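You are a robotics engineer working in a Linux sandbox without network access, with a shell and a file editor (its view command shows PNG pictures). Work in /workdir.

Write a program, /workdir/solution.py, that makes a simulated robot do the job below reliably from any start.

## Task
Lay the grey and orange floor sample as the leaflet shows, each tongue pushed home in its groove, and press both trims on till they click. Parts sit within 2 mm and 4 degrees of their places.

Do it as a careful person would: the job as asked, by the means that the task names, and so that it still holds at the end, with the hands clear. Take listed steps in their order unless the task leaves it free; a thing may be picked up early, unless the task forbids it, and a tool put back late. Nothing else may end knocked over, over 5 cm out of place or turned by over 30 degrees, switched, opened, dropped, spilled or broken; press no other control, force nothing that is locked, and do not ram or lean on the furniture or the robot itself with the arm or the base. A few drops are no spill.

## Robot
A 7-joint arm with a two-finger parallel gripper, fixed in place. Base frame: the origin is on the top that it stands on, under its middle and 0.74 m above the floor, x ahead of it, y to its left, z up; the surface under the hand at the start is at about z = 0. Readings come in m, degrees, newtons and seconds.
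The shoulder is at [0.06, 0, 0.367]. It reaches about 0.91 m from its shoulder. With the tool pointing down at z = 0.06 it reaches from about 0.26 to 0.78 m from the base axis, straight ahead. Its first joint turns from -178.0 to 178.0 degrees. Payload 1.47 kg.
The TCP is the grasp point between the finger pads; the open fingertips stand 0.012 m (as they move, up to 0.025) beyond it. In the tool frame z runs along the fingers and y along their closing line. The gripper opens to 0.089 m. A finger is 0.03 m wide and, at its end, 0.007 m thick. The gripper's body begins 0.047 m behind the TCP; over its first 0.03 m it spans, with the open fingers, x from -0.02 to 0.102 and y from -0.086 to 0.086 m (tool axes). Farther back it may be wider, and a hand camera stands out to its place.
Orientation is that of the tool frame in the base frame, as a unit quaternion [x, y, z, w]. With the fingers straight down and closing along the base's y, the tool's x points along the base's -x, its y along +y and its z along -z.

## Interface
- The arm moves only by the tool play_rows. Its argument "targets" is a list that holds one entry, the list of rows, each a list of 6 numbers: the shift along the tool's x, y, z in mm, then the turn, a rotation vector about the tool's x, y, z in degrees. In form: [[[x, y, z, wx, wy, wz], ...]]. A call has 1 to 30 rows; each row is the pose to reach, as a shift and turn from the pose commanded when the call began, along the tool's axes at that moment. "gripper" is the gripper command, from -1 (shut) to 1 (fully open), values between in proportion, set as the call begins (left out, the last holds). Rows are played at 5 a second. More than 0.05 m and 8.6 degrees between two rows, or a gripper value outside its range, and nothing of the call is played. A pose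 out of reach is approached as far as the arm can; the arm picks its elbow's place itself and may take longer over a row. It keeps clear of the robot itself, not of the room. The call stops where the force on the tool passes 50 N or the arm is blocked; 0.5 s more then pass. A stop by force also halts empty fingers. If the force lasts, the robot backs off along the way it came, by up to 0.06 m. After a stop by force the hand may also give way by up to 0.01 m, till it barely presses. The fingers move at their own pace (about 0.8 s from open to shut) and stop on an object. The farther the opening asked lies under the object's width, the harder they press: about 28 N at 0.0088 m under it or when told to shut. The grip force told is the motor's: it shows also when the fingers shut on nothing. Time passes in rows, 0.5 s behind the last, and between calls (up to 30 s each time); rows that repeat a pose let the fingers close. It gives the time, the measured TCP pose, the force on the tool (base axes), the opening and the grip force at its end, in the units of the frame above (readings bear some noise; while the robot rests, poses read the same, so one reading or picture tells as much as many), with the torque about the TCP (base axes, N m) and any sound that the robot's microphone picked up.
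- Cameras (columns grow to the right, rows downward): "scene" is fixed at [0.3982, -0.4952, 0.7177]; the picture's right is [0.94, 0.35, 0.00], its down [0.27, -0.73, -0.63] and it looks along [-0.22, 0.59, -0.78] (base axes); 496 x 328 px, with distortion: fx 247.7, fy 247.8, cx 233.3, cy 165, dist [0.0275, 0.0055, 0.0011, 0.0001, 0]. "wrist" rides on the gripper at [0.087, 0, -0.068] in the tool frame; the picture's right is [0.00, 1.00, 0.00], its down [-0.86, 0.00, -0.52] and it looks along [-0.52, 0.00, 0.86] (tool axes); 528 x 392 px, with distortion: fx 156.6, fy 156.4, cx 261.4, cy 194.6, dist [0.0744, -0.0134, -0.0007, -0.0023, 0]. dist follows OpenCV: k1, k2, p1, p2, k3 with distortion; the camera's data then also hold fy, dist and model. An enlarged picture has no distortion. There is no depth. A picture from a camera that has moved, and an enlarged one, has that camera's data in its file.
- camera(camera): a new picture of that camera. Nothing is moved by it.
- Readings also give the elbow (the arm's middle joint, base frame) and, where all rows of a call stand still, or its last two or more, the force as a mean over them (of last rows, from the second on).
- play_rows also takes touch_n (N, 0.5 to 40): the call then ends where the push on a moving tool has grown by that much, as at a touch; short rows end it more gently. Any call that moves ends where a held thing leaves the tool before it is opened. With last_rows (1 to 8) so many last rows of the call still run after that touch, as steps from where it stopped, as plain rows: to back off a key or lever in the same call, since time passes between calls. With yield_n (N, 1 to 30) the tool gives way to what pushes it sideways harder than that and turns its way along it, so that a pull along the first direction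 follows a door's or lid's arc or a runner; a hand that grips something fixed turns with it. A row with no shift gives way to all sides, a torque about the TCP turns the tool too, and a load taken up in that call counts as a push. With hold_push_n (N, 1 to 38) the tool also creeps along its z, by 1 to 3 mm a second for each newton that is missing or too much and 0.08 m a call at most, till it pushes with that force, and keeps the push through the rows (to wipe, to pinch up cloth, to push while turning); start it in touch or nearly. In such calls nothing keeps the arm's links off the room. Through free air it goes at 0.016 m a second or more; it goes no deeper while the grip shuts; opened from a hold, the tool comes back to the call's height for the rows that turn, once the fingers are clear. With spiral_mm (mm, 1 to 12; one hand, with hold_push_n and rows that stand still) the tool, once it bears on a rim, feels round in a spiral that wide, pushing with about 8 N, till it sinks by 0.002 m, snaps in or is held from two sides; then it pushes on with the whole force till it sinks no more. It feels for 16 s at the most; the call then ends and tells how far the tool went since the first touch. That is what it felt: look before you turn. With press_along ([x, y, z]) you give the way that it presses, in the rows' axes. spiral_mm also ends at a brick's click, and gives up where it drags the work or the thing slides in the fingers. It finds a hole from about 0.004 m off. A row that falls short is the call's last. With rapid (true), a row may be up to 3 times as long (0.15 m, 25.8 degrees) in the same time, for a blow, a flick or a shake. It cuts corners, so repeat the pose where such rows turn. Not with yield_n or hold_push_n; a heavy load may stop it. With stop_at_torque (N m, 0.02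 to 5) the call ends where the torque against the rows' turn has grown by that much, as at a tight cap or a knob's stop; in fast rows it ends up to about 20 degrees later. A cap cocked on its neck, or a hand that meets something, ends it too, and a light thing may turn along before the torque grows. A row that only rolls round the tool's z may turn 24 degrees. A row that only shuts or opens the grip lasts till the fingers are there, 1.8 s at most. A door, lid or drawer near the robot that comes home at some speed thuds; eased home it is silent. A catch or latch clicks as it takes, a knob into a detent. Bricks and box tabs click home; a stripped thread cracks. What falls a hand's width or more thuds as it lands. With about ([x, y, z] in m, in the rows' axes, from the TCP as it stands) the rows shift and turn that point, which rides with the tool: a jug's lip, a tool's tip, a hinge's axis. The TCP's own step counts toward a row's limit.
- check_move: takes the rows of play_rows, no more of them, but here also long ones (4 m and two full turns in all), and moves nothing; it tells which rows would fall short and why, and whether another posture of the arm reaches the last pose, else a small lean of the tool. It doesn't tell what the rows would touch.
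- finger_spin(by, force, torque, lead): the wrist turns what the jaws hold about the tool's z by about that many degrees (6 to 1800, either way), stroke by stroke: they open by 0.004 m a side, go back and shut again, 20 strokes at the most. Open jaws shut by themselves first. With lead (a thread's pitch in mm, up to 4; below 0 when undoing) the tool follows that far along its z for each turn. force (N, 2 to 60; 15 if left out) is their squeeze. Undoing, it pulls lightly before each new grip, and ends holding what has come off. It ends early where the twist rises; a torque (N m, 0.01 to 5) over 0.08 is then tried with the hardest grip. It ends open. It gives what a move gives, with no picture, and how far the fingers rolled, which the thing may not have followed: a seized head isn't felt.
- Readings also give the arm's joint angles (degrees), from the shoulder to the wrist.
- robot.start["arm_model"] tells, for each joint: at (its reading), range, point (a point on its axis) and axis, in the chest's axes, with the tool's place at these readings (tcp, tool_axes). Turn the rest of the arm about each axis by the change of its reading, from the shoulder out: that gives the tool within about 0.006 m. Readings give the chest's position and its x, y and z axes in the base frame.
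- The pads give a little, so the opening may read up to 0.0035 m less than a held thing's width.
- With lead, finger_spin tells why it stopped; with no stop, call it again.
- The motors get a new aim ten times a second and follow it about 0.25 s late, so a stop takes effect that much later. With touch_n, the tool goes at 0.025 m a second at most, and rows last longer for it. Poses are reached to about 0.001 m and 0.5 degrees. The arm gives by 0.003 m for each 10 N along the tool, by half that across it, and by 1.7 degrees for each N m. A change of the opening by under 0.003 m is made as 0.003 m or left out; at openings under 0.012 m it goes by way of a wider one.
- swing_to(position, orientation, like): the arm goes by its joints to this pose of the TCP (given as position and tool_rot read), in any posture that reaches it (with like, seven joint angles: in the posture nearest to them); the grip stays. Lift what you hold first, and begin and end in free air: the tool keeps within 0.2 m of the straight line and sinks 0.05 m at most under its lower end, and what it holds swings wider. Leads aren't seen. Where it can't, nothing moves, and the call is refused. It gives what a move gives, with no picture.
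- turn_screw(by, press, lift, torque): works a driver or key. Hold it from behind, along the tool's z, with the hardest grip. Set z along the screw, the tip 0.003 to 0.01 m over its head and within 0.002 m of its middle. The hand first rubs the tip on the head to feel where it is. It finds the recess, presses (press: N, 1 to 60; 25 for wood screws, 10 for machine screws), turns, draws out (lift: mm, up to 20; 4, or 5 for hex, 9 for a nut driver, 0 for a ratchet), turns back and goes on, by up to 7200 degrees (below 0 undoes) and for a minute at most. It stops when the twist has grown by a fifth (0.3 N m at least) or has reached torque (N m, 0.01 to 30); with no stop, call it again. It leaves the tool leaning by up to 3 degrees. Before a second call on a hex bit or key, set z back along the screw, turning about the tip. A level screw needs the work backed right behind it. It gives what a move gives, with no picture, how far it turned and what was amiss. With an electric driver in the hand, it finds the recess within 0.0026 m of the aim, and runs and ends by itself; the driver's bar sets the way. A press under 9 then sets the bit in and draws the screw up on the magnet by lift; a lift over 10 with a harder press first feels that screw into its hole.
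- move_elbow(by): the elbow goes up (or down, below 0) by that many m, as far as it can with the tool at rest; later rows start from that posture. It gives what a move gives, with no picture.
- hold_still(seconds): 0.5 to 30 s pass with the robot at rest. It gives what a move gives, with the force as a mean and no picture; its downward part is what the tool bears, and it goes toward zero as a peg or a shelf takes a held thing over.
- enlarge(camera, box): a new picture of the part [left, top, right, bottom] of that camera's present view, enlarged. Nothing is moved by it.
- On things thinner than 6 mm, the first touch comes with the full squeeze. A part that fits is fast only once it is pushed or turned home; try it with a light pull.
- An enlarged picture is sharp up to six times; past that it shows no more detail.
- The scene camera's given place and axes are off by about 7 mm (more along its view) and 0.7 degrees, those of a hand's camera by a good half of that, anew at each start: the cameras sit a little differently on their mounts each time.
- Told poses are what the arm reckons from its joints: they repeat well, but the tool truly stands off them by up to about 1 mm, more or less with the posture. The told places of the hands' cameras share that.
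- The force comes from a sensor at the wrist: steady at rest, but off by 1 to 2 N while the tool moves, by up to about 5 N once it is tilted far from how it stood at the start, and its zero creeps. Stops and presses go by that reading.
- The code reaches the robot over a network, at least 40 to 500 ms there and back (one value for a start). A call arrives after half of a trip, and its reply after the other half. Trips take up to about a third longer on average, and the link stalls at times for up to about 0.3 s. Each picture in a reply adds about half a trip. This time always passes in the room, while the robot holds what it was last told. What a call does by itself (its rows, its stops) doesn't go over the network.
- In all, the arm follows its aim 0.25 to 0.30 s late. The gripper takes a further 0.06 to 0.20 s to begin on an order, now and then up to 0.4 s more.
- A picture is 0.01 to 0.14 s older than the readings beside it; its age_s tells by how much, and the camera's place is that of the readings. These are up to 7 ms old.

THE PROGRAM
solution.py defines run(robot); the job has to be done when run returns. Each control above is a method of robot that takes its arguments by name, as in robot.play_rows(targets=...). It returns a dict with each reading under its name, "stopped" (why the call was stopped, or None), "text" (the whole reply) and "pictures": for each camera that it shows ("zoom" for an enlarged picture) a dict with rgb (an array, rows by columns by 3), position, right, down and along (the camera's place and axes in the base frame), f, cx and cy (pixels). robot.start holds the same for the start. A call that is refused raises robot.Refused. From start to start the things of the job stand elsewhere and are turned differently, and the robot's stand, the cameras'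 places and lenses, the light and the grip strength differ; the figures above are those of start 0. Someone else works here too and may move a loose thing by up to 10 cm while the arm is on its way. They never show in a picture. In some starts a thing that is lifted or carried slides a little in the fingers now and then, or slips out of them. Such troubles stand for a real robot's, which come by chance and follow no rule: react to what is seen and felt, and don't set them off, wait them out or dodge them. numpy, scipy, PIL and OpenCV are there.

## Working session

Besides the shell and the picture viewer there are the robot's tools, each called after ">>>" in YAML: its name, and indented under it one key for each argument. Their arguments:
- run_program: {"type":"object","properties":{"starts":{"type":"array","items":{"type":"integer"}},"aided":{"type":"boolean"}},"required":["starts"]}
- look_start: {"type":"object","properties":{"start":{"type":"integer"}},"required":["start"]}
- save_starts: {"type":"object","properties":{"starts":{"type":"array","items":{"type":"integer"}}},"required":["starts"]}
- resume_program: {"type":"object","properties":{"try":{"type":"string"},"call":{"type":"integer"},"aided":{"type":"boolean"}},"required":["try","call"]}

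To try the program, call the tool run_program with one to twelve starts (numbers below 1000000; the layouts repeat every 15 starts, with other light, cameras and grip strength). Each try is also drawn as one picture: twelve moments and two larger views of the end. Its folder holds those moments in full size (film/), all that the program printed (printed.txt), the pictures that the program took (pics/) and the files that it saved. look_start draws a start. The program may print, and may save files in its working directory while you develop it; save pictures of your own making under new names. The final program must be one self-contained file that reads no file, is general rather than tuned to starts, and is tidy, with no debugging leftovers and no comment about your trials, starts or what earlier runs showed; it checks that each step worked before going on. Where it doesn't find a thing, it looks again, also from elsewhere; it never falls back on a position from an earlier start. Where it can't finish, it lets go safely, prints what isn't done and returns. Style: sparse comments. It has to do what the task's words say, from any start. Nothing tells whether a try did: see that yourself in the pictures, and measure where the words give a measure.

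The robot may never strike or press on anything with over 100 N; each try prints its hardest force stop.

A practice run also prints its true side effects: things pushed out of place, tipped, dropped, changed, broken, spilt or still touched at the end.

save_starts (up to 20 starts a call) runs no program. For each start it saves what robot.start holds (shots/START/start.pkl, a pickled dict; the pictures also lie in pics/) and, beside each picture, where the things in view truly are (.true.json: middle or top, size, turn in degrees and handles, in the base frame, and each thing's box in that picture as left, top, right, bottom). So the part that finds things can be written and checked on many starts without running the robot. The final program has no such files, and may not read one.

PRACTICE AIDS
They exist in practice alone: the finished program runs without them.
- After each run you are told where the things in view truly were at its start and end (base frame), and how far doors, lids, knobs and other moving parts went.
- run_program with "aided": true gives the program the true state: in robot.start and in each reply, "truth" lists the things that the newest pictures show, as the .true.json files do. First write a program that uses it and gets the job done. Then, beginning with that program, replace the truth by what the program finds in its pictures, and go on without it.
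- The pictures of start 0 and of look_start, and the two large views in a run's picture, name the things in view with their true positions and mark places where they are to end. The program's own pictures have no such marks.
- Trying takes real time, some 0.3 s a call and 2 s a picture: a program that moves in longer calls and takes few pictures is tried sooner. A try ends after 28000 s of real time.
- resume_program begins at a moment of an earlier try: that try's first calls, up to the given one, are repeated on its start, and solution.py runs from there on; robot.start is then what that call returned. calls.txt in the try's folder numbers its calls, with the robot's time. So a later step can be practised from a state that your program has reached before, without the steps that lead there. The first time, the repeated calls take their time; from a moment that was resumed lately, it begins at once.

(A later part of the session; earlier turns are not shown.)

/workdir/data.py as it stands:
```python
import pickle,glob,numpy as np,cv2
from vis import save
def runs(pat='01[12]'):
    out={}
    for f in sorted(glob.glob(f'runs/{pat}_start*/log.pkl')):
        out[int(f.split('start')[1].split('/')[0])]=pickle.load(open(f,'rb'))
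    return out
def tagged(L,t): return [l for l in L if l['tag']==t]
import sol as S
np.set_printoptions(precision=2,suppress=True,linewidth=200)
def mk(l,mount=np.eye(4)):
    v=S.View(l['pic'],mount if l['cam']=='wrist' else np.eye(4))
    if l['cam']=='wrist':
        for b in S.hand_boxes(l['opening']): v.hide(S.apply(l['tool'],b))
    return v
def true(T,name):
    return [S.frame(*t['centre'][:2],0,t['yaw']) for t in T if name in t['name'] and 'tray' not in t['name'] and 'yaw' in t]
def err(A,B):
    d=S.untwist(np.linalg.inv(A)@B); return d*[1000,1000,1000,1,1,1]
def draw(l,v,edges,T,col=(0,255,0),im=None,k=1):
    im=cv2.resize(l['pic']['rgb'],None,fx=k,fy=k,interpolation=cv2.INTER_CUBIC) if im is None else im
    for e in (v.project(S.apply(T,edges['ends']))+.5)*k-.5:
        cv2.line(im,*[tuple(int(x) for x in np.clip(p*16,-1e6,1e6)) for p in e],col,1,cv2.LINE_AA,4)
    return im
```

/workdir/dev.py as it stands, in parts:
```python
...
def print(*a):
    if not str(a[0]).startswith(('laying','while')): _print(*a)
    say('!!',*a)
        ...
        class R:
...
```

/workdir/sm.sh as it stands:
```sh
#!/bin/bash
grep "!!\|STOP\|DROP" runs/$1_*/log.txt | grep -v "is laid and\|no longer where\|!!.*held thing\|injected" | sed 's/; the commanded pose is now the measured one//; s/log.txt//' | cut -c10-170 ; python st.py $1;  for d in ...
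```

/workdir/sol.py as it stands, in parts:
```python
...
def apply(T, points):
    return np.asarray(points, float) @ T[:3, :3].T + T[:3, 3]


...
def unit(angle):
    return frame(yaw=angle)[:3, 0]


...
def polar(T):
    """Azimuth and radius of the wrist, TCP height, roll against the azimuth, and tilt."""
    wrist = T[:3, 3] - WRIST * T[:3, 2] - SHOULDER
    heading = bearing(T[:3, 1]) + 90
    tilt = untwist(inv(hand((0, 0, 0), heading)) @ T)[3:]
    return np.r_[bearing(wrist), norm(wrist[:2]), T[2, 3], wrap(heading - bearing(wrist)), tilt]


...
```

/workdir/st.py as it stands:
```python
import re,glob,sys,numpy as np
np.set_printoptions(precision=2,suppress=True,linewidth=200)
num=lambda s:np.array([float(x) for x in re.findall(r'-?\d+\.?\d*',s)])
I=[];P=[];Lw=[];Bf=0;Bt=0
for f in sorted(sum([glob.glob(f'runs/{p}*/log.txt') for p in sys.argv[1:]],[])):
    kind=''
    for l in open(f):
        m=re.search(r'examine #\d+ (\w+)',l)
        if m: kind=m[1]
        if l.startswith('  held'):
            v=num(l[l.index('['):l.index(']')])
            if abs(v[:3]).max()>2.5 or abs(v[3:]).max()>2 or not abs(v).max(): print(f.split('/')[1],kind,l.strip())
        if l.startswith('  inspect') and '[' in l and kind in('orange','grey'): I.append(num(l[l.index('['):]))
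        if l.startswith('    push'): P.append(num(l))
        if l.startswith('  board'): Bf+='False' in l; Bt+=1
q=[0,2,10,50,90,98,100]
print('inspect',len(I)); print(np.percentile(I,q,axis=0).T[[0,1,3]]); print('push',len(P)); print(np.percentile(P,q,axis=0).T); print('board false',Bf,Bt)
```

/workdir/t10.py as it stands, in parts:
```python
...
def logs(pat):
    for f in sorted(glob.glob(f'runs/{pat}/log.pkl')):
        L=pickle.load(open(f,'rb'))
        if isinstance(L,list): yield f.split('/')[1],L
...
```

>>> run_program:
  starts: [66,70,71,72,73,74,75,76,77,78,79,80]
  aided: true

```text
start 66: the program ran to its end; ended at 1172 s after 658 calls; force stops 0; side effects: none; picture: runs/032_start66/film.png
truly, at the start (base frame, m): sample board middle [0.371, -0.345, 0.017], turned -175.0 degrees; orange floor block middle [0.152, -0.239, 0.011], turned 180.0 degrees; orange floor block middle [0.052, -0.235, 0.011], turned -90.0 degrees; grey floor block middle [0.732, -0.239, 0.011], turned 180.0 degrees; grey floor block middle [0.632, -0.239, 0.011], turned 180.0 degrees; orange floor block middle [0.148, -0.332, 0.011], turned 90.0 degrees; orange floor block middle [0.067, -0.364, 0.011], turned 102.0 degrees; grey floor block middle [0.714, -0.322, 0.011], turned -54.0 degrees; grey floor block middle [0.632, -0.332, 0.011], turned 180.0 degrees; orange floor block middle [0.148, -0.425, 0.011], turned 90.0 degrees; long edge trim middle [0.68, -0.4, 0.011], turned -180.0 degrees; short edge trim middle [0.68, -0.452, 0.011], turned -90.0 degrees; block tray middle [0.1, -0.33, 0.006], turned 180.0 degrees; teal t-shirt middle [-0.039, -0.619, 0.035], its own corners (two of the hem, then the upper outer ends) [[-0.099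, -0.643, 0.001], [-0.048, -0.596, 0.001], [0.067, -0.63, 0.001], [-0.014, -0.658, 0.001]], the middle of its top edge [-0.023, -0.64, 0.077], 17% lying open; floor sample leaflet middle [0.39, -0.6, 0.133], turned -180.0 degrees
truly, at the end (base frame, m): sample board middle [0.372, -0.345, 0.017], turned -175.0 degrees; orange floor block middle [0.394, -0.414, 0.027], turned -175.0 degrees; orange floor block middle [0.448, -0.41, 0.027], turned -175.0 degrees; grey floor block middle [0.444, -0.356, 0.027], turned -175.0 degrees; grey floor block middle [0.385, -0.307, 0.027], turned -175.0 degrees; orange floor block middle [0.39, -0.36, 0.027], turned -175.0 degrees; orange floor block middle [0.336, -0.365, 0.027], turned -175.0 degrees; grey floor block middle [0.34, -0.419, 0.027], turned -175.0 degrees; grey floor block middle [0.439, -0.302, 0.027], turned -175.0 degrees; orange floor block middle [0.332, -0.311, 0.027], turned -175.0 degrees; long edge trim middle [0.38, -0.265, 0.027], turned -175.0 degrees; short edge trim middle [0.295, -0.378, 0.027], turned -175.0 degrees; floor sample leaflet middle [0.39, -0.6, 0.133], turned -180.0 degrees; block tray middle [0.1, -0.33, 0.006], turned -180.0 degrees; trim tray middle [0.68, -0.33, 0.006], turned 180.0 degrees
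The floor sample is laid and both trims have clicked on.
cpu 51

start 70: the program ran to its end; ended at 925 s after 642 calls; force stops 0; side effects: none; picture: runs/032_start70/film.png
truly, at the start (base frame, m): sample board middle [0.308, -0.178, 0.017], turned -53.0 degrees; orange floor block middle [0.064, -0.274, 0.011], turned -135.0 degrees; orange floor block middle [-0.009, -0.342, 0.011], turned -45.0 degrees; grey floor block middle [0.474, 0.137, 0.011], turned -135.0 degrees; grey floor block middle [0.403, 0.066, 0.011], turned -135.0 degrees; orange floor block middle [0.127, -0.342, 0.011], turned 135.0 degrees; orange floor block middle [0.057, -0.454, 0.011], turned -177.0 degrees; grey floor block middle [0.537, 0.073, 0.011], turned -45.0 degrees; grey floor block middle [0.469, 0.0, 0.011], turned -135.0 degrees; orange floor block middle [0.193, -0.408, 0.011], turned 135.0 degrees; long edge trim middle [0.552, -0.014, 0.011], turned -135.0 degrees; short edge trim middle [0.588, -0.051, 0.011], turned -45.0 degrees; floor sample leaflet middle [0.492, -0.359, 0.133], turned -135.0 degrees; block tray middle [0.092, -0.375, 0.006], turned -135.0 degrees; trim tray middle [0.502, 0.036, 0.006], turned -135.0 degrees
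truly, at the end (base frame, m): sample board middle [0.309, -0.178, 0.017], turned -53.0 degrees; orange floor block middle [0.322, -0.078, 0.027], turned -53.0 degrees; orange floor block middle [0.312, -0.154, 0.027], turned -53.0 degrees; grey floor block middle [0.269, -0.187, 0.027], turned -53.0 degrees; grey floor block middle [0.388, -0.164, 0.027], turned -53.0 degrees; orange floor block middle [0.355, -0.121, 0.027], turned -53.0 degrees; orange floor block middle [0.302, -0.23, 0.027], turned -53.0 degrees; grey floor block middle [0.236, -0.144, 0.027], turned -53.0 degrees; grey floor block middle [0.279, -0.111, 0.027], turned -53.0 degrees; orange floor block middle [0.345, -0.197, 0.027], turned -53.0 degrees; long edge trim middle [0.237, -0.214, 0.027], turned 127.0 degrees; short edge trim middle [0.378, -0.224, 0.027], turned -52.0 degrees; floor sample leaflet middle [0.492, -0.359, 0.133], turned -135.0 degrees; block tray middle [0.092, -0.375, 0.006], turned -135.0 degrees; trim tray middle [0.502, 0.036, 0.006], turned -135.0 degrees
The floor sample is laid and both trims have clicked on.
cpu 56

start 71: the program ran to its end; ended at 853 s after 632 calls; force stops 0; side effects: none; picture: runs/032_start71/film.png
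truly, at the start (base frame, m): sample board middle [0.383, -0.349, 0.017], turned -173.0 degrees; orange floor block middle [0.152, -0.239, 0.011], turned 180.0 degrees; orange floor block middle [0.061, -0.426, 0.011], turned -132.0 degrees; grey floor block middle [0.732, -0.239, 0.011], turned 180.0 degrees; grey floor block middle [0.632, -0.239, 0.011], turned 180.0 degrees; orange floor block middle [0.148, -0.332, 0.011], turned 90.0 degrees; orange floor block middle [0.052, -0.332, 0.011], turned 180.0 degrees; grey floor block middle [0.732, -0.328, 0.011], turned -90.0 degrees; grey floor block middle [0.632, -0.332, 0.011], turned 180.0 degrees; orange floor block middle [0.148, -0.425, 0.011], turned 90.0 degrees; long edge trim middle [0.68, -0.4, 0.011], turned 180.0 degrees; short edge trim middle [0.68, -0.452, 0.011], turned -90.0 degrees; block tray middle [0.1, -0.33, 0.006], turned 180.0 degrees; teal t-shirt middle [-0.039, -0.619, 0.035], its own corners (two of the hem, then the upper outer ends) [[-0.099, -0.643, 0.001], [-0.048, -0.596, 0.001], [0.067, -0.63, 0.001], [-0.015, -0.658, 0.001]], the middle of its top edge [-0.023, -0.64, 0.077], 17% lying open; floor sample leaflet middle [0.356, -0.6, 0.133], turned 179.0 degrees
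truly, at the end (base frame, m): sample board middle [0.383, -0.349, 0.017], turned -173.0 degrees; orange floor block middle [0.462, -0.411, 0.027], turned -173.0 degrees; orange floor block middle [0.348, -0.37, 0.027], turned -173.0 degrees; grey floor block middle [0.456, -0.357, 0.027], turned -173.0 degrees; grey floor block middle [0.396, -0.31, 0.027], turned -173.0 degrees; orange floor block middle [0.402, -0.364, 0.027], turned -173.0 degrees; orange floor block middle [0.408, -0.417, 0.027], turned -173.0 degrees; grey floor block middle [0.354, -0.424, 0.027], turned -173.0 degrees; grey floor block middle [0.449, -0.304, 0.027], turned -173.0 degrees; orange floor block middle [0.342, -0.316, 0.027], turned -173.0 degrees; long edge trim middle [0.389, -0.269, 0.027], turned -173.0 degrees; short edge trim middle [0.308, -0.385, 0.027], turned -173.0 degrees; floor sample leaflet middle [0.356, -0.6, 0.133], turned 179.0 degrees; block tray middle [0.1, -0.33, 0.006], turned 180.0 degrees; trim tray middle [0.68, -0.33, 0.006], turned 180.0 degrees
The floor sample is laid and both trims have clicked on.
cpu 42

start 72: the program ran to its end; ended at 851 s after 670 calls; force stops 0; side effects: none; picture: runs/032_start72/film.png
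truly, at the start (base frame, m): sample board middle [0.324, 0.279, 0.017], turned -94.0 degrees; orange floor block middle [0.239, 0.052, 0.011], turned -90.0 degrees; orange floor block middle [0.282, -0.065, 0.011], turned 5.0 degrees; grey floor block middle [0.239, 0.632, 0.011], turned -90.0 degrees; grey floor block middle [0.239, 0.532, 0.011], turned -90.0 degrees; orange floor block middle [0.332, 0.048, 0.011], turned 180.0 degrees; orange floor block middle [0.371, -0.042, 0.011], turned -25.0 degrees; grey floor block middle [0.328, 0.632, 0.011], turned 0.0 degrees; grey floor block middle [0.332, 0.532, 0.011], turned -90.0 degrees; orange floor block middle [0.425, 0.048, 0.011], turned 180.0 degrees; long edge trim middle [0.4, 0.58, 0.011], turned -90.0 degrees; short edge trim middle [0.452, 0.58, 0.011], turned 0.0 degrees; trim tray middle [0.33, 0.58, 0.006], turned -90.0 degrees; floor sample leaflet middle [0.6, 0.29, 0.133], turned -90.0 degrees
truly, at the end (base frame, m): sample board middle [0.325, 0.279, 0.017], turned -94.0 degrees; orange floor block middle [0.4, 0.346, 0.027], turned -94.0 degrees; orange floor block middle [0.396, 0.292, 0.027], turned -94.0 degrees; grey floor block middle [0.346, 0.349, 0.027], turned -94.0 degrees; grey floor block middle [0.289, 0.299, 0.027], turned -94.0 degrees; orange floor block middle [0.343, 0.295, 0.027], turned -94.0 degrees; orange floor block middle [0.339, 0.241, 0.027], turned -94.0 degrees; grey floor block middle [0.393, 0.238, 0.027], turned -94.0 degrees; grey floor block middle [0.292, 0.353, 0.027], turned -94.0 degrees; orange floor block middle [0.285, 0.245, 0.027], turned -94.0 degrees; long edge trim middle [0.247, 0.3, 0.027], turned -93.0 degrees; short edge trim middle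 [0.346, 0.199, 0.027], turned -94.0 degrees; floor sample leaflet middle [0.6, 0.29, 0.133], turned -90.0 degrees; block tray middle [0.33, 0.0, 0.006], turned -90.0 degrees; trim tray middle [0.33, 0.58, 0.006], turned -90.0 degrees
The floor sample is laid and both trims have clicked on.
cpu 57

start 73: the program ran to its end; ended at 868 s after 642 calls; force stops 0; side effects: none; picture: runs/032_start73/film.png
truly, at the start (base frame, m): sample board middle [0.379, -0.295, 0.017], turned 178.0 degrees; orange floor block middle [0.152, -0.189, 0.011], turned 180.0 degrees; orange floor block middle [0.052, -0.185, 0.011], turned -90.0 degrees; grey floor block middle [0.732, -0.189, 0.011], turned 180.0 degrees; grey floor block middle [0.632, -0.189, 0.011], turned 180.0 degrees; orange floor block middle [0.148, -0.282, 0.011], turned 90.0 degrees; orange floor block middle [0.055, -0.37, 0.011], turned -109.0 degrees; grey floor block middle [0.732, -0.278, 0.011], turned -90.0 degrees; grey floor block middle [0.632, -0.282, 0.011], turned 180.0 degrees; orange floor block middle [0.148, -0.375, 0.011], turned 90.0 degrees; long edge trim middle [0.68, -0.35, 0.011], turned 180.0 degrees; short edge trim middle [0.68, -0.402, 0.011], turned -90.0 degrees; block tray middle [0.1, -0.28, 0.006], turned 180.0 degrees; floor sample leaflet middle [0.39, -0.55, 0.133], turned 180.0 degrees; trim tray middle [0.68, -0.28, 0.006], turned 180.0 degrees
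truly, at the end (base frame, m): sample board middle [0.379, -0.295, 0.017], turned 178.0 degrees; orange floor block middle [0.393, -0.366, 0.027], turned 178.0 degrees; orange floor block middle [0.447, -0.368, 0.027], turned 178.0 degrees; grey floor block middle [0.45, -0.314, 0.027], turned 178.0 degrees; grey floor block middle [0.398, -0.258, 0.027], turned 178.0 degrees; orange floor block middle [0.396, -0.312, 0.027], turned 178.0 degrees; orange floor block middle [0.342, -0.31, 0.027], turned 178.0 degrees; grey floor block middle [0.339, -0.364, 0.027], turned 178.0 degrees; grey floor block middle [0.452, -0.26, 0.027], turned 178.0 degrees; orange floor block middle [0.344, -0.256, 0.027], turned 178.0 degrees; long edge trim middle [0.397, -0.216, 0.027], turned 178.0 degrees; short edge trim middle [0.299, -0.318, 0.027], turned 178.0 degrees; floor sample leaflet middle [0.39, -0.55, 0.133], turned 180.0 degrees; block tray middle [0.1, -0.28, 0.006], turned 180.0 degrees; trim tray middle [0.68, -0.28, 0.006], turned 180.0 degrees
The floor sample is laid and both trims have clicked on.
cpu 49

start 74: the program ran to its end; ended at 1034 s after 615 calls; force stops 0; side effects: none; picture: runs/032_start74/film.png
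truly, at the start (base frame, m): sample board middle [0.327, -0.251, 0.017], turned 88.0 degrees; orange floor block middle [0.102, -0.239, 0.011], turned 180.0 degrees; orange floor block middle [0.002, -0.235, 0.011], turned -90.0 degrees; grey floor block middle [0.687, -0.226, 0.011], turned 179.0 degrees; grey floor block middle [0.587, -0.225, 0.011], turned 179.0 degrees; orange floor block middle [0.098, -0.332, 0.011], turned 90.0 degrees; orange floor block middle [0.01, -0.445, 0.011], turned 60.0 degrees; grey floor block middle [0.7, -0.304, 0.011], turned 12.0 degrees; grey floor block middle [0.585, -0.318, 0.011], turned 179.0 degrees; orange floor block middle [0.098, -0.425, 0.011], turned 90.0 degrees; long edge trim middle [0.633, -0.386, 0.011], turned 179.0 degrees; short edge trim middle [0.632, -0.438, 0.011], turned -91.0 degrees; floor sample leaflet middle [0.34, -0.6, 0.133], turned -180.0 degrees; block tray middle [0.05, -0.33, 0.006], turned 180.0 degrees; teal t-shirt middle [-0.089, -0.619, 0.035], its own corners (two of the hem, then the upper outer ends) [[-0.149, -0.643, 0.001], [-0.098, -0.596, 0.001], [0.017, -0.63, 0.001], [-0.064, -0.658, 0.001]], the middle of its top edge [-0.073, -0.64, 0.077], 17% lying open
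truly, at the end (base frame, m): sample board middle [0.327, -0.251, 0.017], turned 88.0 degrees; orange floor block middle [0.254, -0.32, 0.027], turned 88.0 degrees; orange floor block middle [0.256, -0.266, 0.027], turned 88.0 degrees; grey floor block middle [0.308, -0.321, 0.027], turned 88.0 degrees; grey floor block middle [0.364, -0.269, 0.027], turned 88.0 degrees; orange floor block middle [0.31, -0.267, 0.027], turned 88.0 degrees; orange floor block middle [0.365, -0.215, 0.027], turned 88.0 degrees; grey floor block middle [0.257, -0.211, 0.027], turned 88.0 degrees; grey floor block middle [0.362, -0.323, 0.027], turned 88.0 degrees; orange floor block middle [0.311, -0.213, 0.027], turned 88.0 degrees; long edge trim middle [0.405, -0.268, 0.027], turned 88.0 degrees; short edge trim middle [0.303, -0.171, 0.027], turned -92.0 degrees; block tray middle [0.05, -0.33, 0.006], turned 180.0 degrees; trim tray middle [0.634, -0.316, 0.006], turned 179.0 degrees; floor sample leaflet middle [0.34, -0.6, 0.133], turned -180.0 degrees
The floor sample is laid and both trims have clicked on.
cpu 43

start 75: the program ran to its end; ended at 987 s after 658 calls; force stops 0; side effects: none; picture: runs/032_start75/film.png
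truly, at the start (base frame, m): sample board middle [0.398, 0.088, 0.017], turned 48.0 degrees; orange floor block middle [0.241, -0.097, 0.011], turned -135.0 degrees; orange floor block middle [0.168, -0.165, 0.011], turned -45.0 degrees; grey floor block middle [0.651, 0.314, 0.011], turned -135.0 degrees; grey floor block middle [0.58, 0.243, 0.011], turned -135.0 degrees; orange floor block middle [0.304, -0.165, 0.011], turned 135.0 degrees; orange floor block middle [0.299, -0.33, 0.011], turned 23.0 degrees; grey floor block middle [0.714, 0.25, 0.011], turned -45.0 degrees; grey floor block middle [0.646, 0.177, 0.011], turned -135.0 degrees; orange floor block middle [0.37, -0.231, 0.011], turned 135.0 degrees; long edge trim middle [0.728, 0.163, 0.011], turned -135.0 degrees; short edge trim middle [0.765, 0.126, 0.011], turned -45.0 degrees; trim tray middle [0.679, 0.212, 0.006], turned -135.0 degrees
truly, at the end (base frame, m): sample board middle [0.398, 0.088, 0.017], turned 48.0 degrees; orange floor block middle [0.334, 0.123, 0.027], turned 48.0 degrees; orange floor block middle [0.298, 0.083, 0.027], turned 48.0 degrees; grey floor block middle [0.338, 0.047, 0.027], turned 48.0 degrees; grey floor block middle [0.414, 0.051, 0.027], turned 48.0 degrees; orange floor block middle [0.374, 0.087, 0.027], turned 48.0 degrees; orange floor block middle [0.45, 0.091, 0.027], turned 48.0 degrees; grey floor block middle [0.37, 0.164, 0.027], turned 48.0 degrees; grey floor block middle [0.378, 0.011, 0.027], turned 48.0 degrees; orange floor block middle [0.41, 0.127, 0.027], turned 48.0 degrees; long edge trim middle [0.447, 0.025, 0.027], turned -132.0 degrees; short edge trim middle [0.43, 0.165, 0.027], turned -132.0 degrees; block tray middle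 [0.269, -0.198, 0.006], turned -135.0 degrees; trim tray middle [0.679, 0.212, 0.006], turned -135.0 degrees; floor sample leaflet middle [0.669, -0.183, 0.133], turned -135.0 degrees
The floor sample is laid and both trims have clicked on.
cpu 43

start 76: the program ran to its end; ended at 896 s after 664 calls; force stops 0; side effects: none; picture: runs/032_start76/film.png
truly, at the start (base frame, m): sample board middle [0.276, 0.337, 0.017], turned -80.0 degrees; orange floor block middle [0.189, 0.102, 0.011], turned -90.0 degrees; orange floor block middle [0.185, 0.002, 0.011], turned 0.0 degrees; grey floor block middle [0.189, 0.682, 0.011], turned -90.0 degrees; grey floor block middle [0.189, 0.582, 0.011], turned -90.0 degrees; orange floor block middle [0.282, 0.098, 0.011], turned 180.0 degrees; orange floor block middle [0.35, 0.004, 0.011], turned -149.0 degrees; grey floor block middle [0.286, 0.708, 0.011], turned -32.0 degrees; grey floor block middle [0.282, 0.582, 0.011], turned -90.0 degrees; orange floor block middle [0.375, 0.098, 0.011], turned 180.0 degrees; long edge trim middle [0.35, 0.63, 0.011], turned -90.0 degrees; short edge trim middle [0.402, 0.63, 0.011], turned 0.0 degrees; trim tray middle [0.28, 0.63, 0.006], turned -90.0 degrees
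truly, at the end (base frame, m): sample board middle [0.276, 0.337, 0.017], turned -80.0 degrees; orange floor block middle [0.343, 0.366, 0.027], turned -81.0 degrees; orange floor block middle [0.334, 0.419, 0.027], turned -80.0 degrees; grey floor block middle [0.236, 0.348, 0.027], turned -81.0 degrees; grey floor block middle [0.281, 0.41, 0.027], turned -80.0 degrees; orange floor block middle [0.29, 0.357, 0.027], turned -81.0 degrees; orange floor block middle [0.299, 0.304, 0.027], turned -80.0 degrees; grey floor block middle [0.227, 0.401, 0.027], turned -81.0 degrees; grey floor block middle [0.352, 0.312, 0.027], turned -80.0 degrees; orange floor block middle [0.245, 0.294, 0.027], turned -80.0 degrees; long edge trim middle [0.196, 0.339, 0.027], turned -81.0 degrees; short edge trim middle [0.315, 0.264, 0.027], turned -80.0 degrees; floor sample leaflet middle [0.555, 0.356, 0.133], turned -91.0 degrees; block tray middle [0.28, 0.05, 0.006], turned -90.0 degrees; trim tray middle [0.28, 0.63, 0.006], turned -90.0 degrees
The floor sample is laid and both trims have clicked on.
cpu 55

start 77: the program ran to its end; ended at 1305 s after 734 calls; force stops 0; side effects: none; picture: runs/032_start77/film.png
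truly, at the start (base frame, m): sample board middle [0.508, 0.01, 0.017], turned -133.0 degrees; orange floor block middle [0.276, -0.061, 0.011], turned -135.0 degrees; orange floor block middle [0.242, -0.188, 0.011], turned 94.0 degrees; grey floor block middle [0.686, 0.349, 0.011], turned -135.0 degrees; grey floor block middle [0.615, 0.278, 0.011], turned -135.0 degrees; orange floor block middle [0.339, -0.13, 0.011], turned 135.0 degrees; orange floor block middle [0.294, -0.264, 0.011], turned -28.0 degrees; grey floor block middle [0.774, 0.307, 0.011], turned -67.0 degrees; grey floor block middle [0.681, 0.212, 0.011], turned -135.0 degrees; orange floor block middle [0.405, -0.195, 0.011], turned 135.0 degrees; long edge trim middle [0.764, 0.198, 0.011], turned -135.0 degrees; short edge trim middle [0.8, 0.162, 0.011], turned -45.0 degrees; floor sample leaflet middle [0.688, -0.156, 0.133], turned -135.0 degrees; teal t-shirt middle [0.41, -0.465, 0.035], its own corners (two of the hem, then the upper outer ends) [[0.385, -0.525, 0.001], [0.388, -0.455, 0.001], [0.493, -0.398, 0.001], [0.455, -0.475, 0.001]], the middle of its top edge [0.437, -0.469, 0.077], 17% lying open; block tray middle [0.304, -0.163, 0.006], turned -135.0 degrees
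truly, at the end (base frame, m): sample board middle [0.508, 0.01, 0.017], turned -133.0 degrees; orange floor block middle [0.609, 0.014, 0.027], turned -133.0 degrees; orange floor block middle [0.572, -0.026, 0.027], turned -133.0 degrees; grey floor block middle [0.569, 0.051, 0.027], turned -133.0 degrees; grey floor block middle [0.493, 0.048, 0.027], turned -133.0 degrees; orange floor block middle [0.532, 0.011, 0.027], turned -133.0 degrees; orange floor block middle [0.495, -0.028, 0.027], turned -133.0 degrees; grey floor block middle [0.535, -0.065, 0.027], turned -133.0 degrees; grey floor block middle [0.53, 0.088, 0.027], turned -133.0 degrees; orange floor block middle [0.456, 0.009, 0.027], turned -133.0 degrees; long edge trim middle [0.461, 0.075, 0.027], turned -133.0 degrees; short edge trim middle [0.474, -0.065, 0.027], turned -133.0 degrees; floor sample leaflet middle [0.688, -0.156, 0.133], turned -135.0 degrees; block tray middle [0.304, -0.163, 0.006], turned -135.0 degrees; trim tray middle [0.714, 0.248, 0.006], turned -135.0 degrees
The floor sample is laid and both trims have clicked on.
cpu 78

start 78: the program ran to its end; ended at 1074 s after 655 calls; force stops 0; side effects: none; picture: runs/032_start78/film.png
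truly, at the start (base frame, m): sample board middle [0.549, 0.031, 0.017], turned 40.0 degrees; orange floor block middle [0.714, 0.203, 0.011], turned 45.0 degrees; orange floor block middle [0.787, 0.271, 0.011], turned 135.0 degrees; grey floor block middle [0.313, -0.225, 0.011], turned 46.0 degrees; grey floor block middle [0.383, -0.153, 0.011], turned 46.0 degrees; orange floor block middle [0.651, 0.271, 0.011], turned -45.0 degrees; orange floor block middle [0.648, 0.397, 0.011], turned 175.0 degrees; grey floor block middle [0.249, -0.163, 0.011], turned 136.0 degrees; grey floor block middle [0.317, -0.089, 0.011], turned 46.0 degrees; orange floor block middle [0.585, 0.337, 0.011], turned -45.0 degrees; long edge trim middle [0.234, -0.076, 0.011], turned 46.0 degrees; short edge trim middle [0.197, -0.039, 0.011], turned 136.0 degrees; trim tray middle [0.284, -0.124, 0.006], turned 46.0 degrees
truly, at the end (base frame, m): sample board middle [0.549, 0.03, 0.017], turned 40.0 degrees; orange floor block middle [0.525, 0.033, 0.027], turned 40.0 degrees; orange floor block middle [0.449, 0.04, 0.027], turned 40.0 degrees; grey floor block middle [0.559, -0.009, 0.027], turned 40.0 degrees; grey floor block middle [0.483, -0.002, 0.027], turned 40.0 degrees; orange floor block middle [0.567, 0.067, 0.027], turned 40.0 degrees; orange floor block middle [0.491, 0.074, 0.027], turned 40.0 degrees; grey floor block middle [0.518, -0.043, 0.027], turned 40.0 degrees; grey floor block middle [0.532, 0.109, 0.027], turned 40.0 degrees; orange floor block middle [0.601, 0.026, 0.027], turned 40.0 degrees; long edge trim middle [0.587, -0.04, 0.027], turned 40.0 degrees; short edge trim middle [0.592, 0.101, 0.027], turned 40.0 degrees; trim tray middle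 [0.284, -0.124, 0.006], turned 46.0 degrees; floor sample leaflet middle [0.29, 0.29, 0.133], turned 45.0 degrees; block tray middle [0.686, 0.304, 0.006], turned 45.0 degrees
The floor sample is laid and both trims have clicked on.
cpu 56

start 79: the program ran to its end; ended at 986 s after 687 calls; force stops 0; side effects: none; picture: runs/032_start79/film.png
truly, at the start (base frame, m): sample board middle [0.388, -0.278, 0.017], turned -105.0 degrees; orange floor block middle [0.152, -0.239, 0.011], turned 180.0 degrees; orange floor block middle [0.02, -0.436, 0.011], turned 171.0 degrees; grey floor block middle [0.735, -0.23, 0.011], turned 180.0 degrees; grey floor block middle [0.635, -0.23, 0.011], turned 180.0 degrees; orange floor block middle [0.148, -0.332, 0.011], turned 90.0 degrees; orange floor block middle [0.052, -0.332, 0.011], turned 180.0 degrees; grey floor block middle [0.718, -0.311, 0.011], turned 175.0 degrees; grey floor block middle [0.634, -0.323, 0.011], turned 180.0 degrees; orange floor block middle [0.148, -0.425, 0.011], turned 90.0 degrees; long edge trim middle [0.682, -0.391, 0.011], turned 180.0 degrees; short edge trim middle [0.682, -0.443, 0.011], turned -90.0 degrees; block tray middle [0.1, -0.33, 0.006], turned 180.0 degrees; floor sample leaflet middle [0.367, -0.603, 0.133], turned -180.0 degrees
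truly, at the end (base frame, m): sample board middle [0.388, -0.278, 0.017], turned -105.0 degrees; orange floor block middle [0.475, -0.228, 0.027], turned -105.0 degrees; orange floor block middle [0.342, -0.304, 0.027], turned -105.0 degrees; grey floor block middle [0.423, -0.214, 0.027], turned -105.0 degrees; grey floor block middle [0.356, -0.252, 0.027], turned -105.0 degrees; orange floor block middle [0.408, -0.266, 0.027], turned -105.0 degrees; orange floor block middle [0.461, -0.28, 0.027], turned -105.0 degrees; grey floor block middle [0.447, -0.332, 0.027], turned -105.0 degrees; grey floor block middle [0.37, -0.199, 0.027], turned -105.0 degrees; orange floor block middle [0.394, -0.318, 0.027], turned -105.0 degrees; long edge trim middle [0.315, -0.243, 0.027], turned 75.0 degrees; short edge trim middle [0.393, -0.361, 0.027], turned -105.0 degrees; floor sample leaflet middle [0.367, -0.603, 0.133], turned -180.0 degrees; trim tray middle [0.683, -0.321, 0.006], turned 180.0 degrees; block tray middle [0.1, -0.33, 0.006], turned 180.0 degrees
The floor sample is laid and both trims have clicked on.
cpu 62

start 80: the program ran to its end; ended at 872 s after 596 calls; force stops 0; side effects: none; picture: runs/032_start80/film.png
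truly, at the start (base frame, m): sample board middle [0.387, -0.3, 0.017], turned 179.0 degrees; orange floor block middle [0.152, -0.189, 0.011], turned 180.0 degrees; orange floor block middle [0.042, -0.253, 0.011], turned 7.0 degrees; grey floor block middle [0.732, -0.189, 0.011], turned 180.0 degrees; grey floor block middle [0.632, -0.189, 0.011], turned 180.0 degrees; orange floor block middle [0.148, -0.282, 0.011], turned 90.0 degrees; orange floor block middle [0.027, -0.338, 0.011], turned 115.0 degrees; grey floor block middle [0.749, -0.281, 0.011], turned -144.0 degrees; grey floor block middle [0.632, -0.282, 0.011], turned 180.0 degrees; orange floor block middle [0.148, -0.375, 0.011], turned 90.0 degrees; long edge trim middle [0.68, -0.35, 0.011], turned 180.0 degrees; short edge trim middle [0.68, -0.402, 0.011], turned -90.0 degrees; block tray middle [0.1, -0.28, 0.006], turned 180.0 degrees; floor sample leaflet middle [0.374, -0.55, 0.133], turned 180.0 degrees
truly, at the end (base frame, m): sample board middle [0.387, -0.3, 0.017], turned 179.0 degrees; orange floor block middle [0.457, -0.372, 0.027], turned 179.0 degrees; orange floor block middle [0.403, -0.372, 0.027], turned 179.0 degrees; grey floor block middle [0.458, -0.318, 0.027], turned 179.0 degrees; grey floor block middle [0.404, -0.264, 0.027], turned 179.0 degrees; orange floor block middle [0.404, -0.318, 0.027], turned 179.0 degrees; orange floor block middle [0.35, -0.317, 0.027], turned 179.0 degrees; grey floor block middle [0.349, -0.371, 0.027], turned 179.0 degrees; grey floor block middle [0.458, -0.264, 0.027], turned 179.0 degrees; orange floor block middle [0.35, -0.263, 0.027], turned 179.0 degrees; long edge trim middle [0.402, -0.222, 0.027], turned 179.0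 degrees; short edge trim middle [0.308, -0.327, 0.027], turned 179.0 degrees; floor sample leaflet middle [0.374, -0.55, 0.133], turned 180.0 degrees; block tray middle [0.1, -0.28, 0.006], turned 180.0 degrees; trim tray middle [0.68, -0.28, 0.006], turned 180.0 degrees
The floor sample is laid and both trims have clicked on.
cpu 43
```

```bash
cd /workdir && cp sol.py best_sol_032.py; ./sm.sh 032; cat > t38.py <<'E'
import pickle,glob,sys,numpy as np,sol as S,collections
from scipy.spatial.transform import Rotation as R
np.set_printoptions(precision=2,suppress=True,linewidth=200)
def links(M,q):
    T=np.eye(4); out=[]
    P=np.array(M['point'])+[0,0,.367]; A=np.array(M['axis'])
    for i in range(7):
        G=np.eye(4); G[:3,:3]=R.from_rotvec(A[i]/np.linalg.norm(A[i])*(q[i]-M['at'][i]),degrees=True).as_matrix(); G[:3,3]=P[i]-G[:3,:3]@P[i]; T=T@G
        if i==1: out.append(S.apply(T,P[2]))
        if i==2: out.append(S.apply(T,P[3]))
        if i==3: out+= [S.apply(T,P[4]-.3425*A[4]),S.apply(T,P[4])]
    return np.array(out)
if __name__=='__main__':
  for f in sorted(glob.glob(f'runs/{sys.argv[1]}_*/reads.pkl')):
    M,RL=pickle.load(open(f,'rb')); lf=[r['leaflet'] for r in RL if r['leaflet'] is not None][-1]
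    rows=[]
    for r in RL:
        c=S.polar(r['pose']); lat=(r['elbow']-S.SHOULDER)@S.unit(c[0]+90); L=links(M,r['joints'])
        H=S.apply(r['pose'],[(0,0,-.247),(.09,0,-.07),(0,0,0)])
        # toward the wall, from the shoulder
        w=lambda P:((P-S.SHOULDER)@lf[:3,0]).max()
        rows.append((abs(lat),w(L),w(H),np.hypot(*(L[:3,:2]-[-.11,.17]).T).min(),'/'.join(b for b in r['by'] if b not in('play','travel','travel_to_best','attempt','work','lay','run','fetch'))))
    n=sum('tuck_elbow' in r['by'] for r in RL)
    print(f.split('/')[1][4:],'tucks',n,'| lat %.2f %s'%max((r[0],r[4]) for r in rows),'| arm->wall %.2f %s'%max((r[1],r[4]) for r in rows),'| hand %.2f %s'%max((r[2],r[4]) for r in rows),'| post %.2f'%min(r[3] for r in rows), 'shoulder x in leaflet frame %.2f'%S.apply(np.linalg.inv(lf),S.SHOULDER)[0])
E
python t38.py 032
```

```text
start70/:    STOP stopped in row 1: the held thing left the tool [ 0.2  0.7 -0.5] z 72 ['play', 'follow', 'travel', 'travel_to_best', 'bring']
start72/:    STOP stopped in row 6: the held thing left the tool [ 0.1 -0.3  1.1] z 71 ['play', 'follow', 'travel', 'travel_to_best', 'bring']
start76/:    STOP stopped in row 1: the held thing left the tool [ 0.  -0.3  0.2] z 74 ['play', 'settle', 'follow', 'travel', 'travel_to_best']
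start77/:    STOP stopped in row 5: the held thing left the tool [ 0.  -0.1  0.1] z 76 ['play', 'slide', 'pick', 'fetch', 'lay']
start77/:    STOP stopped in row 5: the held thing left the tool [-0.1  0.2 -0.6] z 76 ['play', 'slide', 'pick', 'fetch', 'lay']
start78/:    STOP stopped in row 17: the held thing left the tool [ 0.3 -0.2 -0.2] z 75 ['play', 'follow', 'travel', 'travel_to_best', 'bring']
start79/:    STOP stopped in row 14: the held thing left the tool [-0.1 -0.3  0.6] z 72 ['play', 'follow', 'travel', 'travel_to_best', 'bring']
start79/:    STOP stopped in row 5: the held thing left the tool [ 0.1 -0.5  0.1] z 61 ['play', 'slide', 'pick', 'fetch', 'lay']
032_start66 long held #93 [ 1.38 -0.74 -3.3  -0.06 -0.43  0.18] op 24.1
032_start72 orange held #16 [ 0.64  0.57 -3.43  0.96 -1.74 -1.15] op 57.2
032_start72 orange held #83 [-1.39  0.17 -4.57 -0.68  4.4  -0.35] op 57.2
032_start75 orange held #23 [-2.51 -0.31  1.    0.14  0.06  0.21] op 57.5
032_start75 orange held #73 [-0.43 -1.55 -2.84 -0.34  2.21  0.83] op 54.1
032_start76 orange held #16 [-2.32 -1.67 -3.14  0.19  1.06 -0.24] op 57.2
032_start77 short held #94 [ 0.3   0.73 -3.9  -0.04  1.08  0.09] op 24.1
032_start78 orange held #29 [-0.11 -0.07 -3.42 -0.44  2.6  -0.01] op 57.1
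032_start79 orange held #84 [ 1.31 -0.03 -6.25  0.03 -1.09 -0.37] op 54.8
032_start79 short held #93 [ 0.58  1.12 -3.37 -0.01  1.87 -0.06] op 23.9
032_start79 long held #100 [-1.66 -1.21 -4.73  0.09  1.6  -0.38] op 23.9
032_start80 short held #80 [ 2.03  0.45 -4.44  0.07  1.05 -0.08] op 23.8
inspect 111
[[-1.76 -0.56 -0.31  0.22  0.52  1.1   1.74]
 [-1.26 -0.65 -0.45  0.03  0.42  0.64  0.83]
 [-0.57 -0.38 -0.25 -0.01  0.14  0.49  0.7 ]]
push 333
[[0.5  0.8  1.02 1.5  2.2  2.7  2.9 ]
 [0.3  1.   1.4  2.7  3.5  4.2  4.6 ]]
board false 1 283
66: 1 11 0 3 1 0 | 70: 0 11 0 0 0 0 | 71: 0 11 0 0 1 0 | 72: 0 11 0 12 0 0 | 73: 0 12 0 1 0 0 | 74: 0 11 0 9 1 0 | 75: 0 11 0 9 0 1 | 76: 0 11 0 0 1 0 | 77: 0 13 0 6 1 0 | 78: 0 11 1 0 1 0 | 79: 0 11 0 15 0 0 | 80: 0 11 0 3 0 0 | 
(false pushes, inspects, None, nofollow, unwind, board false)
start66 tucks 3 | lat 0.14 grip/release/set_down | arm->wall 0.14 follow/hover/scan/find | hand 0.09 settle/slide/rise_high/glimpse_board/survey | post 0.06 shoulder x in leaflet frame 0.33
start70 tucks 10 | lat 0.15 settle/follow/survey | arm->wall 0.28 follow/hover/examine/find | hand 0.39 settle/slide/pick | post 0.05 shoulder x in leaflet frame 0.05
start71 tucks 3 | lat 0.11 push_home | arm->wall 0.13 follow/hover/scan/find | hand 0.06 follow/hover/examine/find | post 0.07 shoulder x in leaflet frame 0.29
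start72 tucks 14 | lat 0.18 follow/hover/examine/find | arm->wall 0.17 follow/hover/examine/find | hand 0.16 settle/follow/pick | post 0.04 shoulder x in leaflet frame 0.29
start73 tucks 5 | lat 0.13 follow/hover/examine/find | arm->wall 0.16 follow/hover/examine/find | hand 0.05 follow/hover/examine/find | post 0.03 shoulder x in leaflet frame 0.33
start74 tucks 9 | lat 0.21 follow/hover/overview | arm->wall 0.18 follow/hover/overview | hand 0.14 follow/hover/examine/find | post 0.09 shoulder x in leaflet frame 0.27
start75 tucks 10 | lat 0.15 grip/release/set_down | arm->wall 0.16 settle/follow/hover/scan/find | hand 0.13 follow/pick | post 0.05 shoulder x in leaflet frame 0.33
start76 tucks 9 | lat 0.15 follow/hover/examine/find | arm->wall 0.13 follow/hover/examine/find | hand 0.10 follow/hover/examine/find | post 0.05 shoulder x in leaflet frame 0.36
start77 tucks 7 | lat 0.17 follow/touch_pose/push_home | arm->wall 0.14 follow/hover/scan/find | hand 0.11 settle/slide/pick | post 0.06 shoulder x in leaflet frame 0.33
start78 tucks 14 | lat 0.15 recover/_run_code/_run_module_as_main | arm->wall 0.59 settle/slide/pick | hand 0.76 follow/pick | post 0.05 shoulder x in leaflet frame -0.37
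start79 tucks 5 | lat 0.11 feel/press_home | arm->wall 0.09 follow/hover/scan/find | hand 0.14 settle/follow/pick | post 0.09 shoulder x in leaflet frame 0.30
start80 tucks 6 | lat 0.13 slide/lower/set_down | arm->wall 0.13 follow/hover/scan/find | hand 0.10 swing/tuck_elbow/hover/examine/find | post 0.05 shoulder x in leaflet frame 0.32
```

```bash
cd /workdir && python - <<'E'
from t10 import *
for name,L in logs('0[23]*'):
    seen=set()
    for i,l in enumerate(L):
        if l['tag']!='scan' or not l['truth'] or l['load']: continue
        for t in l['truth']:
            if ('block' in t['name'] and 'tray' not in t['name'] or 'edge trim' in t['name']) and t['tilt']>4:
                key=(t['name'],round(t['centre'][0]*50),round(t['centre'][1]*50),round(t['tilt']/10))
                if key in seen: continue
                seen.add(key); loc=S.apply(np.linalg.inv(l['board']),t['centre'])
                print(name,i,t['name'][:6],np.round(loc*1000),'tilt',t['tilt'],t['foot_top_z'])
E
grep -c DROP runs/02[16]*/log.txt | awk -F: '{s+=$2} END{print s}'
```

```text
021_start11 44 grey f [-190.  -14.   18.] tilt 13 [0.003, 0.03]
021_start11 70 orange [277.  45.  22.] tilt 16 [0.004, 0.04]
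021_start11 230 grey f [-205.  -63.   23.] tilt 19 [0.003, 0.043]
021_start11 244 grey f [-151.  -14.   23.] tilt 15 [0.006, 0.04]
021_start11 244 grey f [-206.  -70.   15.] tilt 10 [0.003, 0.027]
021_start12 42 grey f [-199.   -6.   16.] tilt 10 [0.003, 0.028]
021_start12 55 grey f [-133.  -41.   29.] tilt 90 [0.0, 0.058]
021_start12 77 grey f [-137.  -41.   27.] tilt 131 [0.0, 0.052]
021_start12 81 orange [186.  67.  20.] tilt 19 [0.003, 0.035]
021_start12 108 grey f [-143.  -46.   25.] tilt 139 [0.0, 0.048]
021_start12 108 grey f [-158.  -30.   32.] tilt 39 [0.007, 0.055]
021_start13 44 grey f [-189.  -29.   17.] tilt 13 [0.003, 0.03]
021_start13 69 orange [188.  84.  23.] tilt 19 [0.002, 0.042]
021_start13 91 grey f [-196.  -90.   16.] tilt 10 [0.003, 0.027]
021_start13 103 grey f [-150.  -32.   15.] tilt 13 [0.0, 0.027]
021_start14 60 orange [-85. 179.  16.] tilt 9 [0.003, 0.026]
021_start14 64 orange [-89. 134.  26.] tilt 57 [-0.003, 0.053]
021_start14 77 orange [-80. 152.  17.] tilt 19 [0.0, 0.032]
021_start14 77 orange [-165.  185.   17.] tilt 8 [0.003, 0.028]
021_start14 83 orange [-51. 132.  26.] tilt 60 [-0.003, 0.054]
021_start2 84 grey f [-208.  -16.   17.] tilt 11 [0.003, 0.029]
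021_start8 49 grey f [-194.  -60.   21.] tilt 18 [0.004, 0.035]
021_start8 80 orange [195. 114.  17.] tilt 9 [0.004, 0.027]
021_start8 126 grey f [-204.  -57.   25.] tilt 14 [0.009, 0.039]
021_start8 126 grey f [ -51. -100.   64.] tilt 14 [0.049, 0.077]
021_start8 126 long e [-131.   55.   43.] tilt 14 [0.009, 0.075]
021_start8 126 short  [-138.  107.   42.] tilt 14 [0.011, 0.071]
021_start8 132 grey f [-202.  -56.   25.] tilt 14 [0.009, 0.039]
021_start8 132 grey f [-78. -96.  57.] tilt 14 [0.041, 0.071]
021_start8 138 grey f [-216.  -43.   30.] tilt 23 [0.007, 0.052]
021_start8 138 grey f [-223.  -91.   21.] tilt 14 [0.006, 0.034]
021_start8 183 grey f [-225.  -38.   21.] tilt 14 [0.006, 0.033]
025_start58 91 short  [80. 27. 31.] tilt 8 [0.021, 0.039]
025_start68 52 orange [199. 129.  21.] tilt 18 [0.004, 0.035]
026_start12 55 orange [271.  72.  17.] tilt 9 [0.004, 0.027]
026_start12 80 grey f [-196.  -15.   17.] tilt 11 [0.003, 0.028]
026_start14 45 orange [-87. 170.  17.] tilt 11 [0.003, 0.028]
026_start14 72 orange [-126.  164.   18.] tilt 11 [0.003, 0.03]
026_start14 122 short  [80. 27. 33.] tilt 11 [0.02, 0.044]
026_start14 155 short  [100.  27.  33.] tilt 90 [0.02, 0.044]
026_start61 50 orange [180.  -6.  18.] tilt 10 [0.004, 0.031]
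026_start61 77 grey f [-151.  -32.   15.] tilt 13 [0.0, 0.028]
026_start62 49 orange [151.  -3.  20.] tilt 14 [0.003, 0.035]
026_start62 76 grey f [-181.  -76.   17.] tilt 19 [0.0, 0.032]
026_start62 89 orange [ 97. -10.  34.] tilt 15 [0.016, 0.05]
026_start63 45 orange [149.   8.  15.] tilt 16 [-0.001, 0.03]
026_start63 75 grey f [-154.  -59.   17.] tilt 19 [0.0, 0.032]
026_start64 45 orange [ 100. -152.   20.] tilt 14 [0.004, 0.035]
026_start64 72 grey f [-72. 168.  19.] tilt 12 [0.003, 0.032]
026_start64 96 orange [134. -96.  23.] tilt 24 [-0.001, 0.045]
026_start65 49 orange [178.   6.  17.] tilt 10 [0.003, 0.03]
026_start65 78 grey f [-184.  -85.   16.] tilt 12 [0.003, 0.029]
026_start65 93 orange [98. -3. 33.] tilt 15 [0.016, 0.05]
026_start67 63 grey f [148. -75.  23.] tilt 9 [0.01, 0.036]
026_start69 49 orange [ -59. -167.   18.] tilt 12 [0.003, 0.034]
026_start69 83 orange [  70. -157.   16.] tilt 13 [-0.001, 0.03]
026_start69 96 short  [154. 116.  17.] tilt 174 [0.0, 0.033]
026_start69 110 short  [155. 121.  18.] tilt 174 [0.0, 0.033]
026_start69 126 short  [79. 27. 28.] tilt 180 [0.02, 0.034]
026_start69 150 short  [78. 27. 28.] tilt 180 [0.02, 0.034]
026_start8 45 orange [154.  80.  20.] tilt 14 [0.003, 0.035]
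026_start8 72 grey f [-170.  -88.   18.] tilt 14 [0.003, 0.03]
026_start8 85 orange [71. 13. 40.] tilt 21 [0.02, 0.059]
032_start72 70 grey f [-161.  -68.   17.] tilt 18 [0.0, 0.031]
77
```

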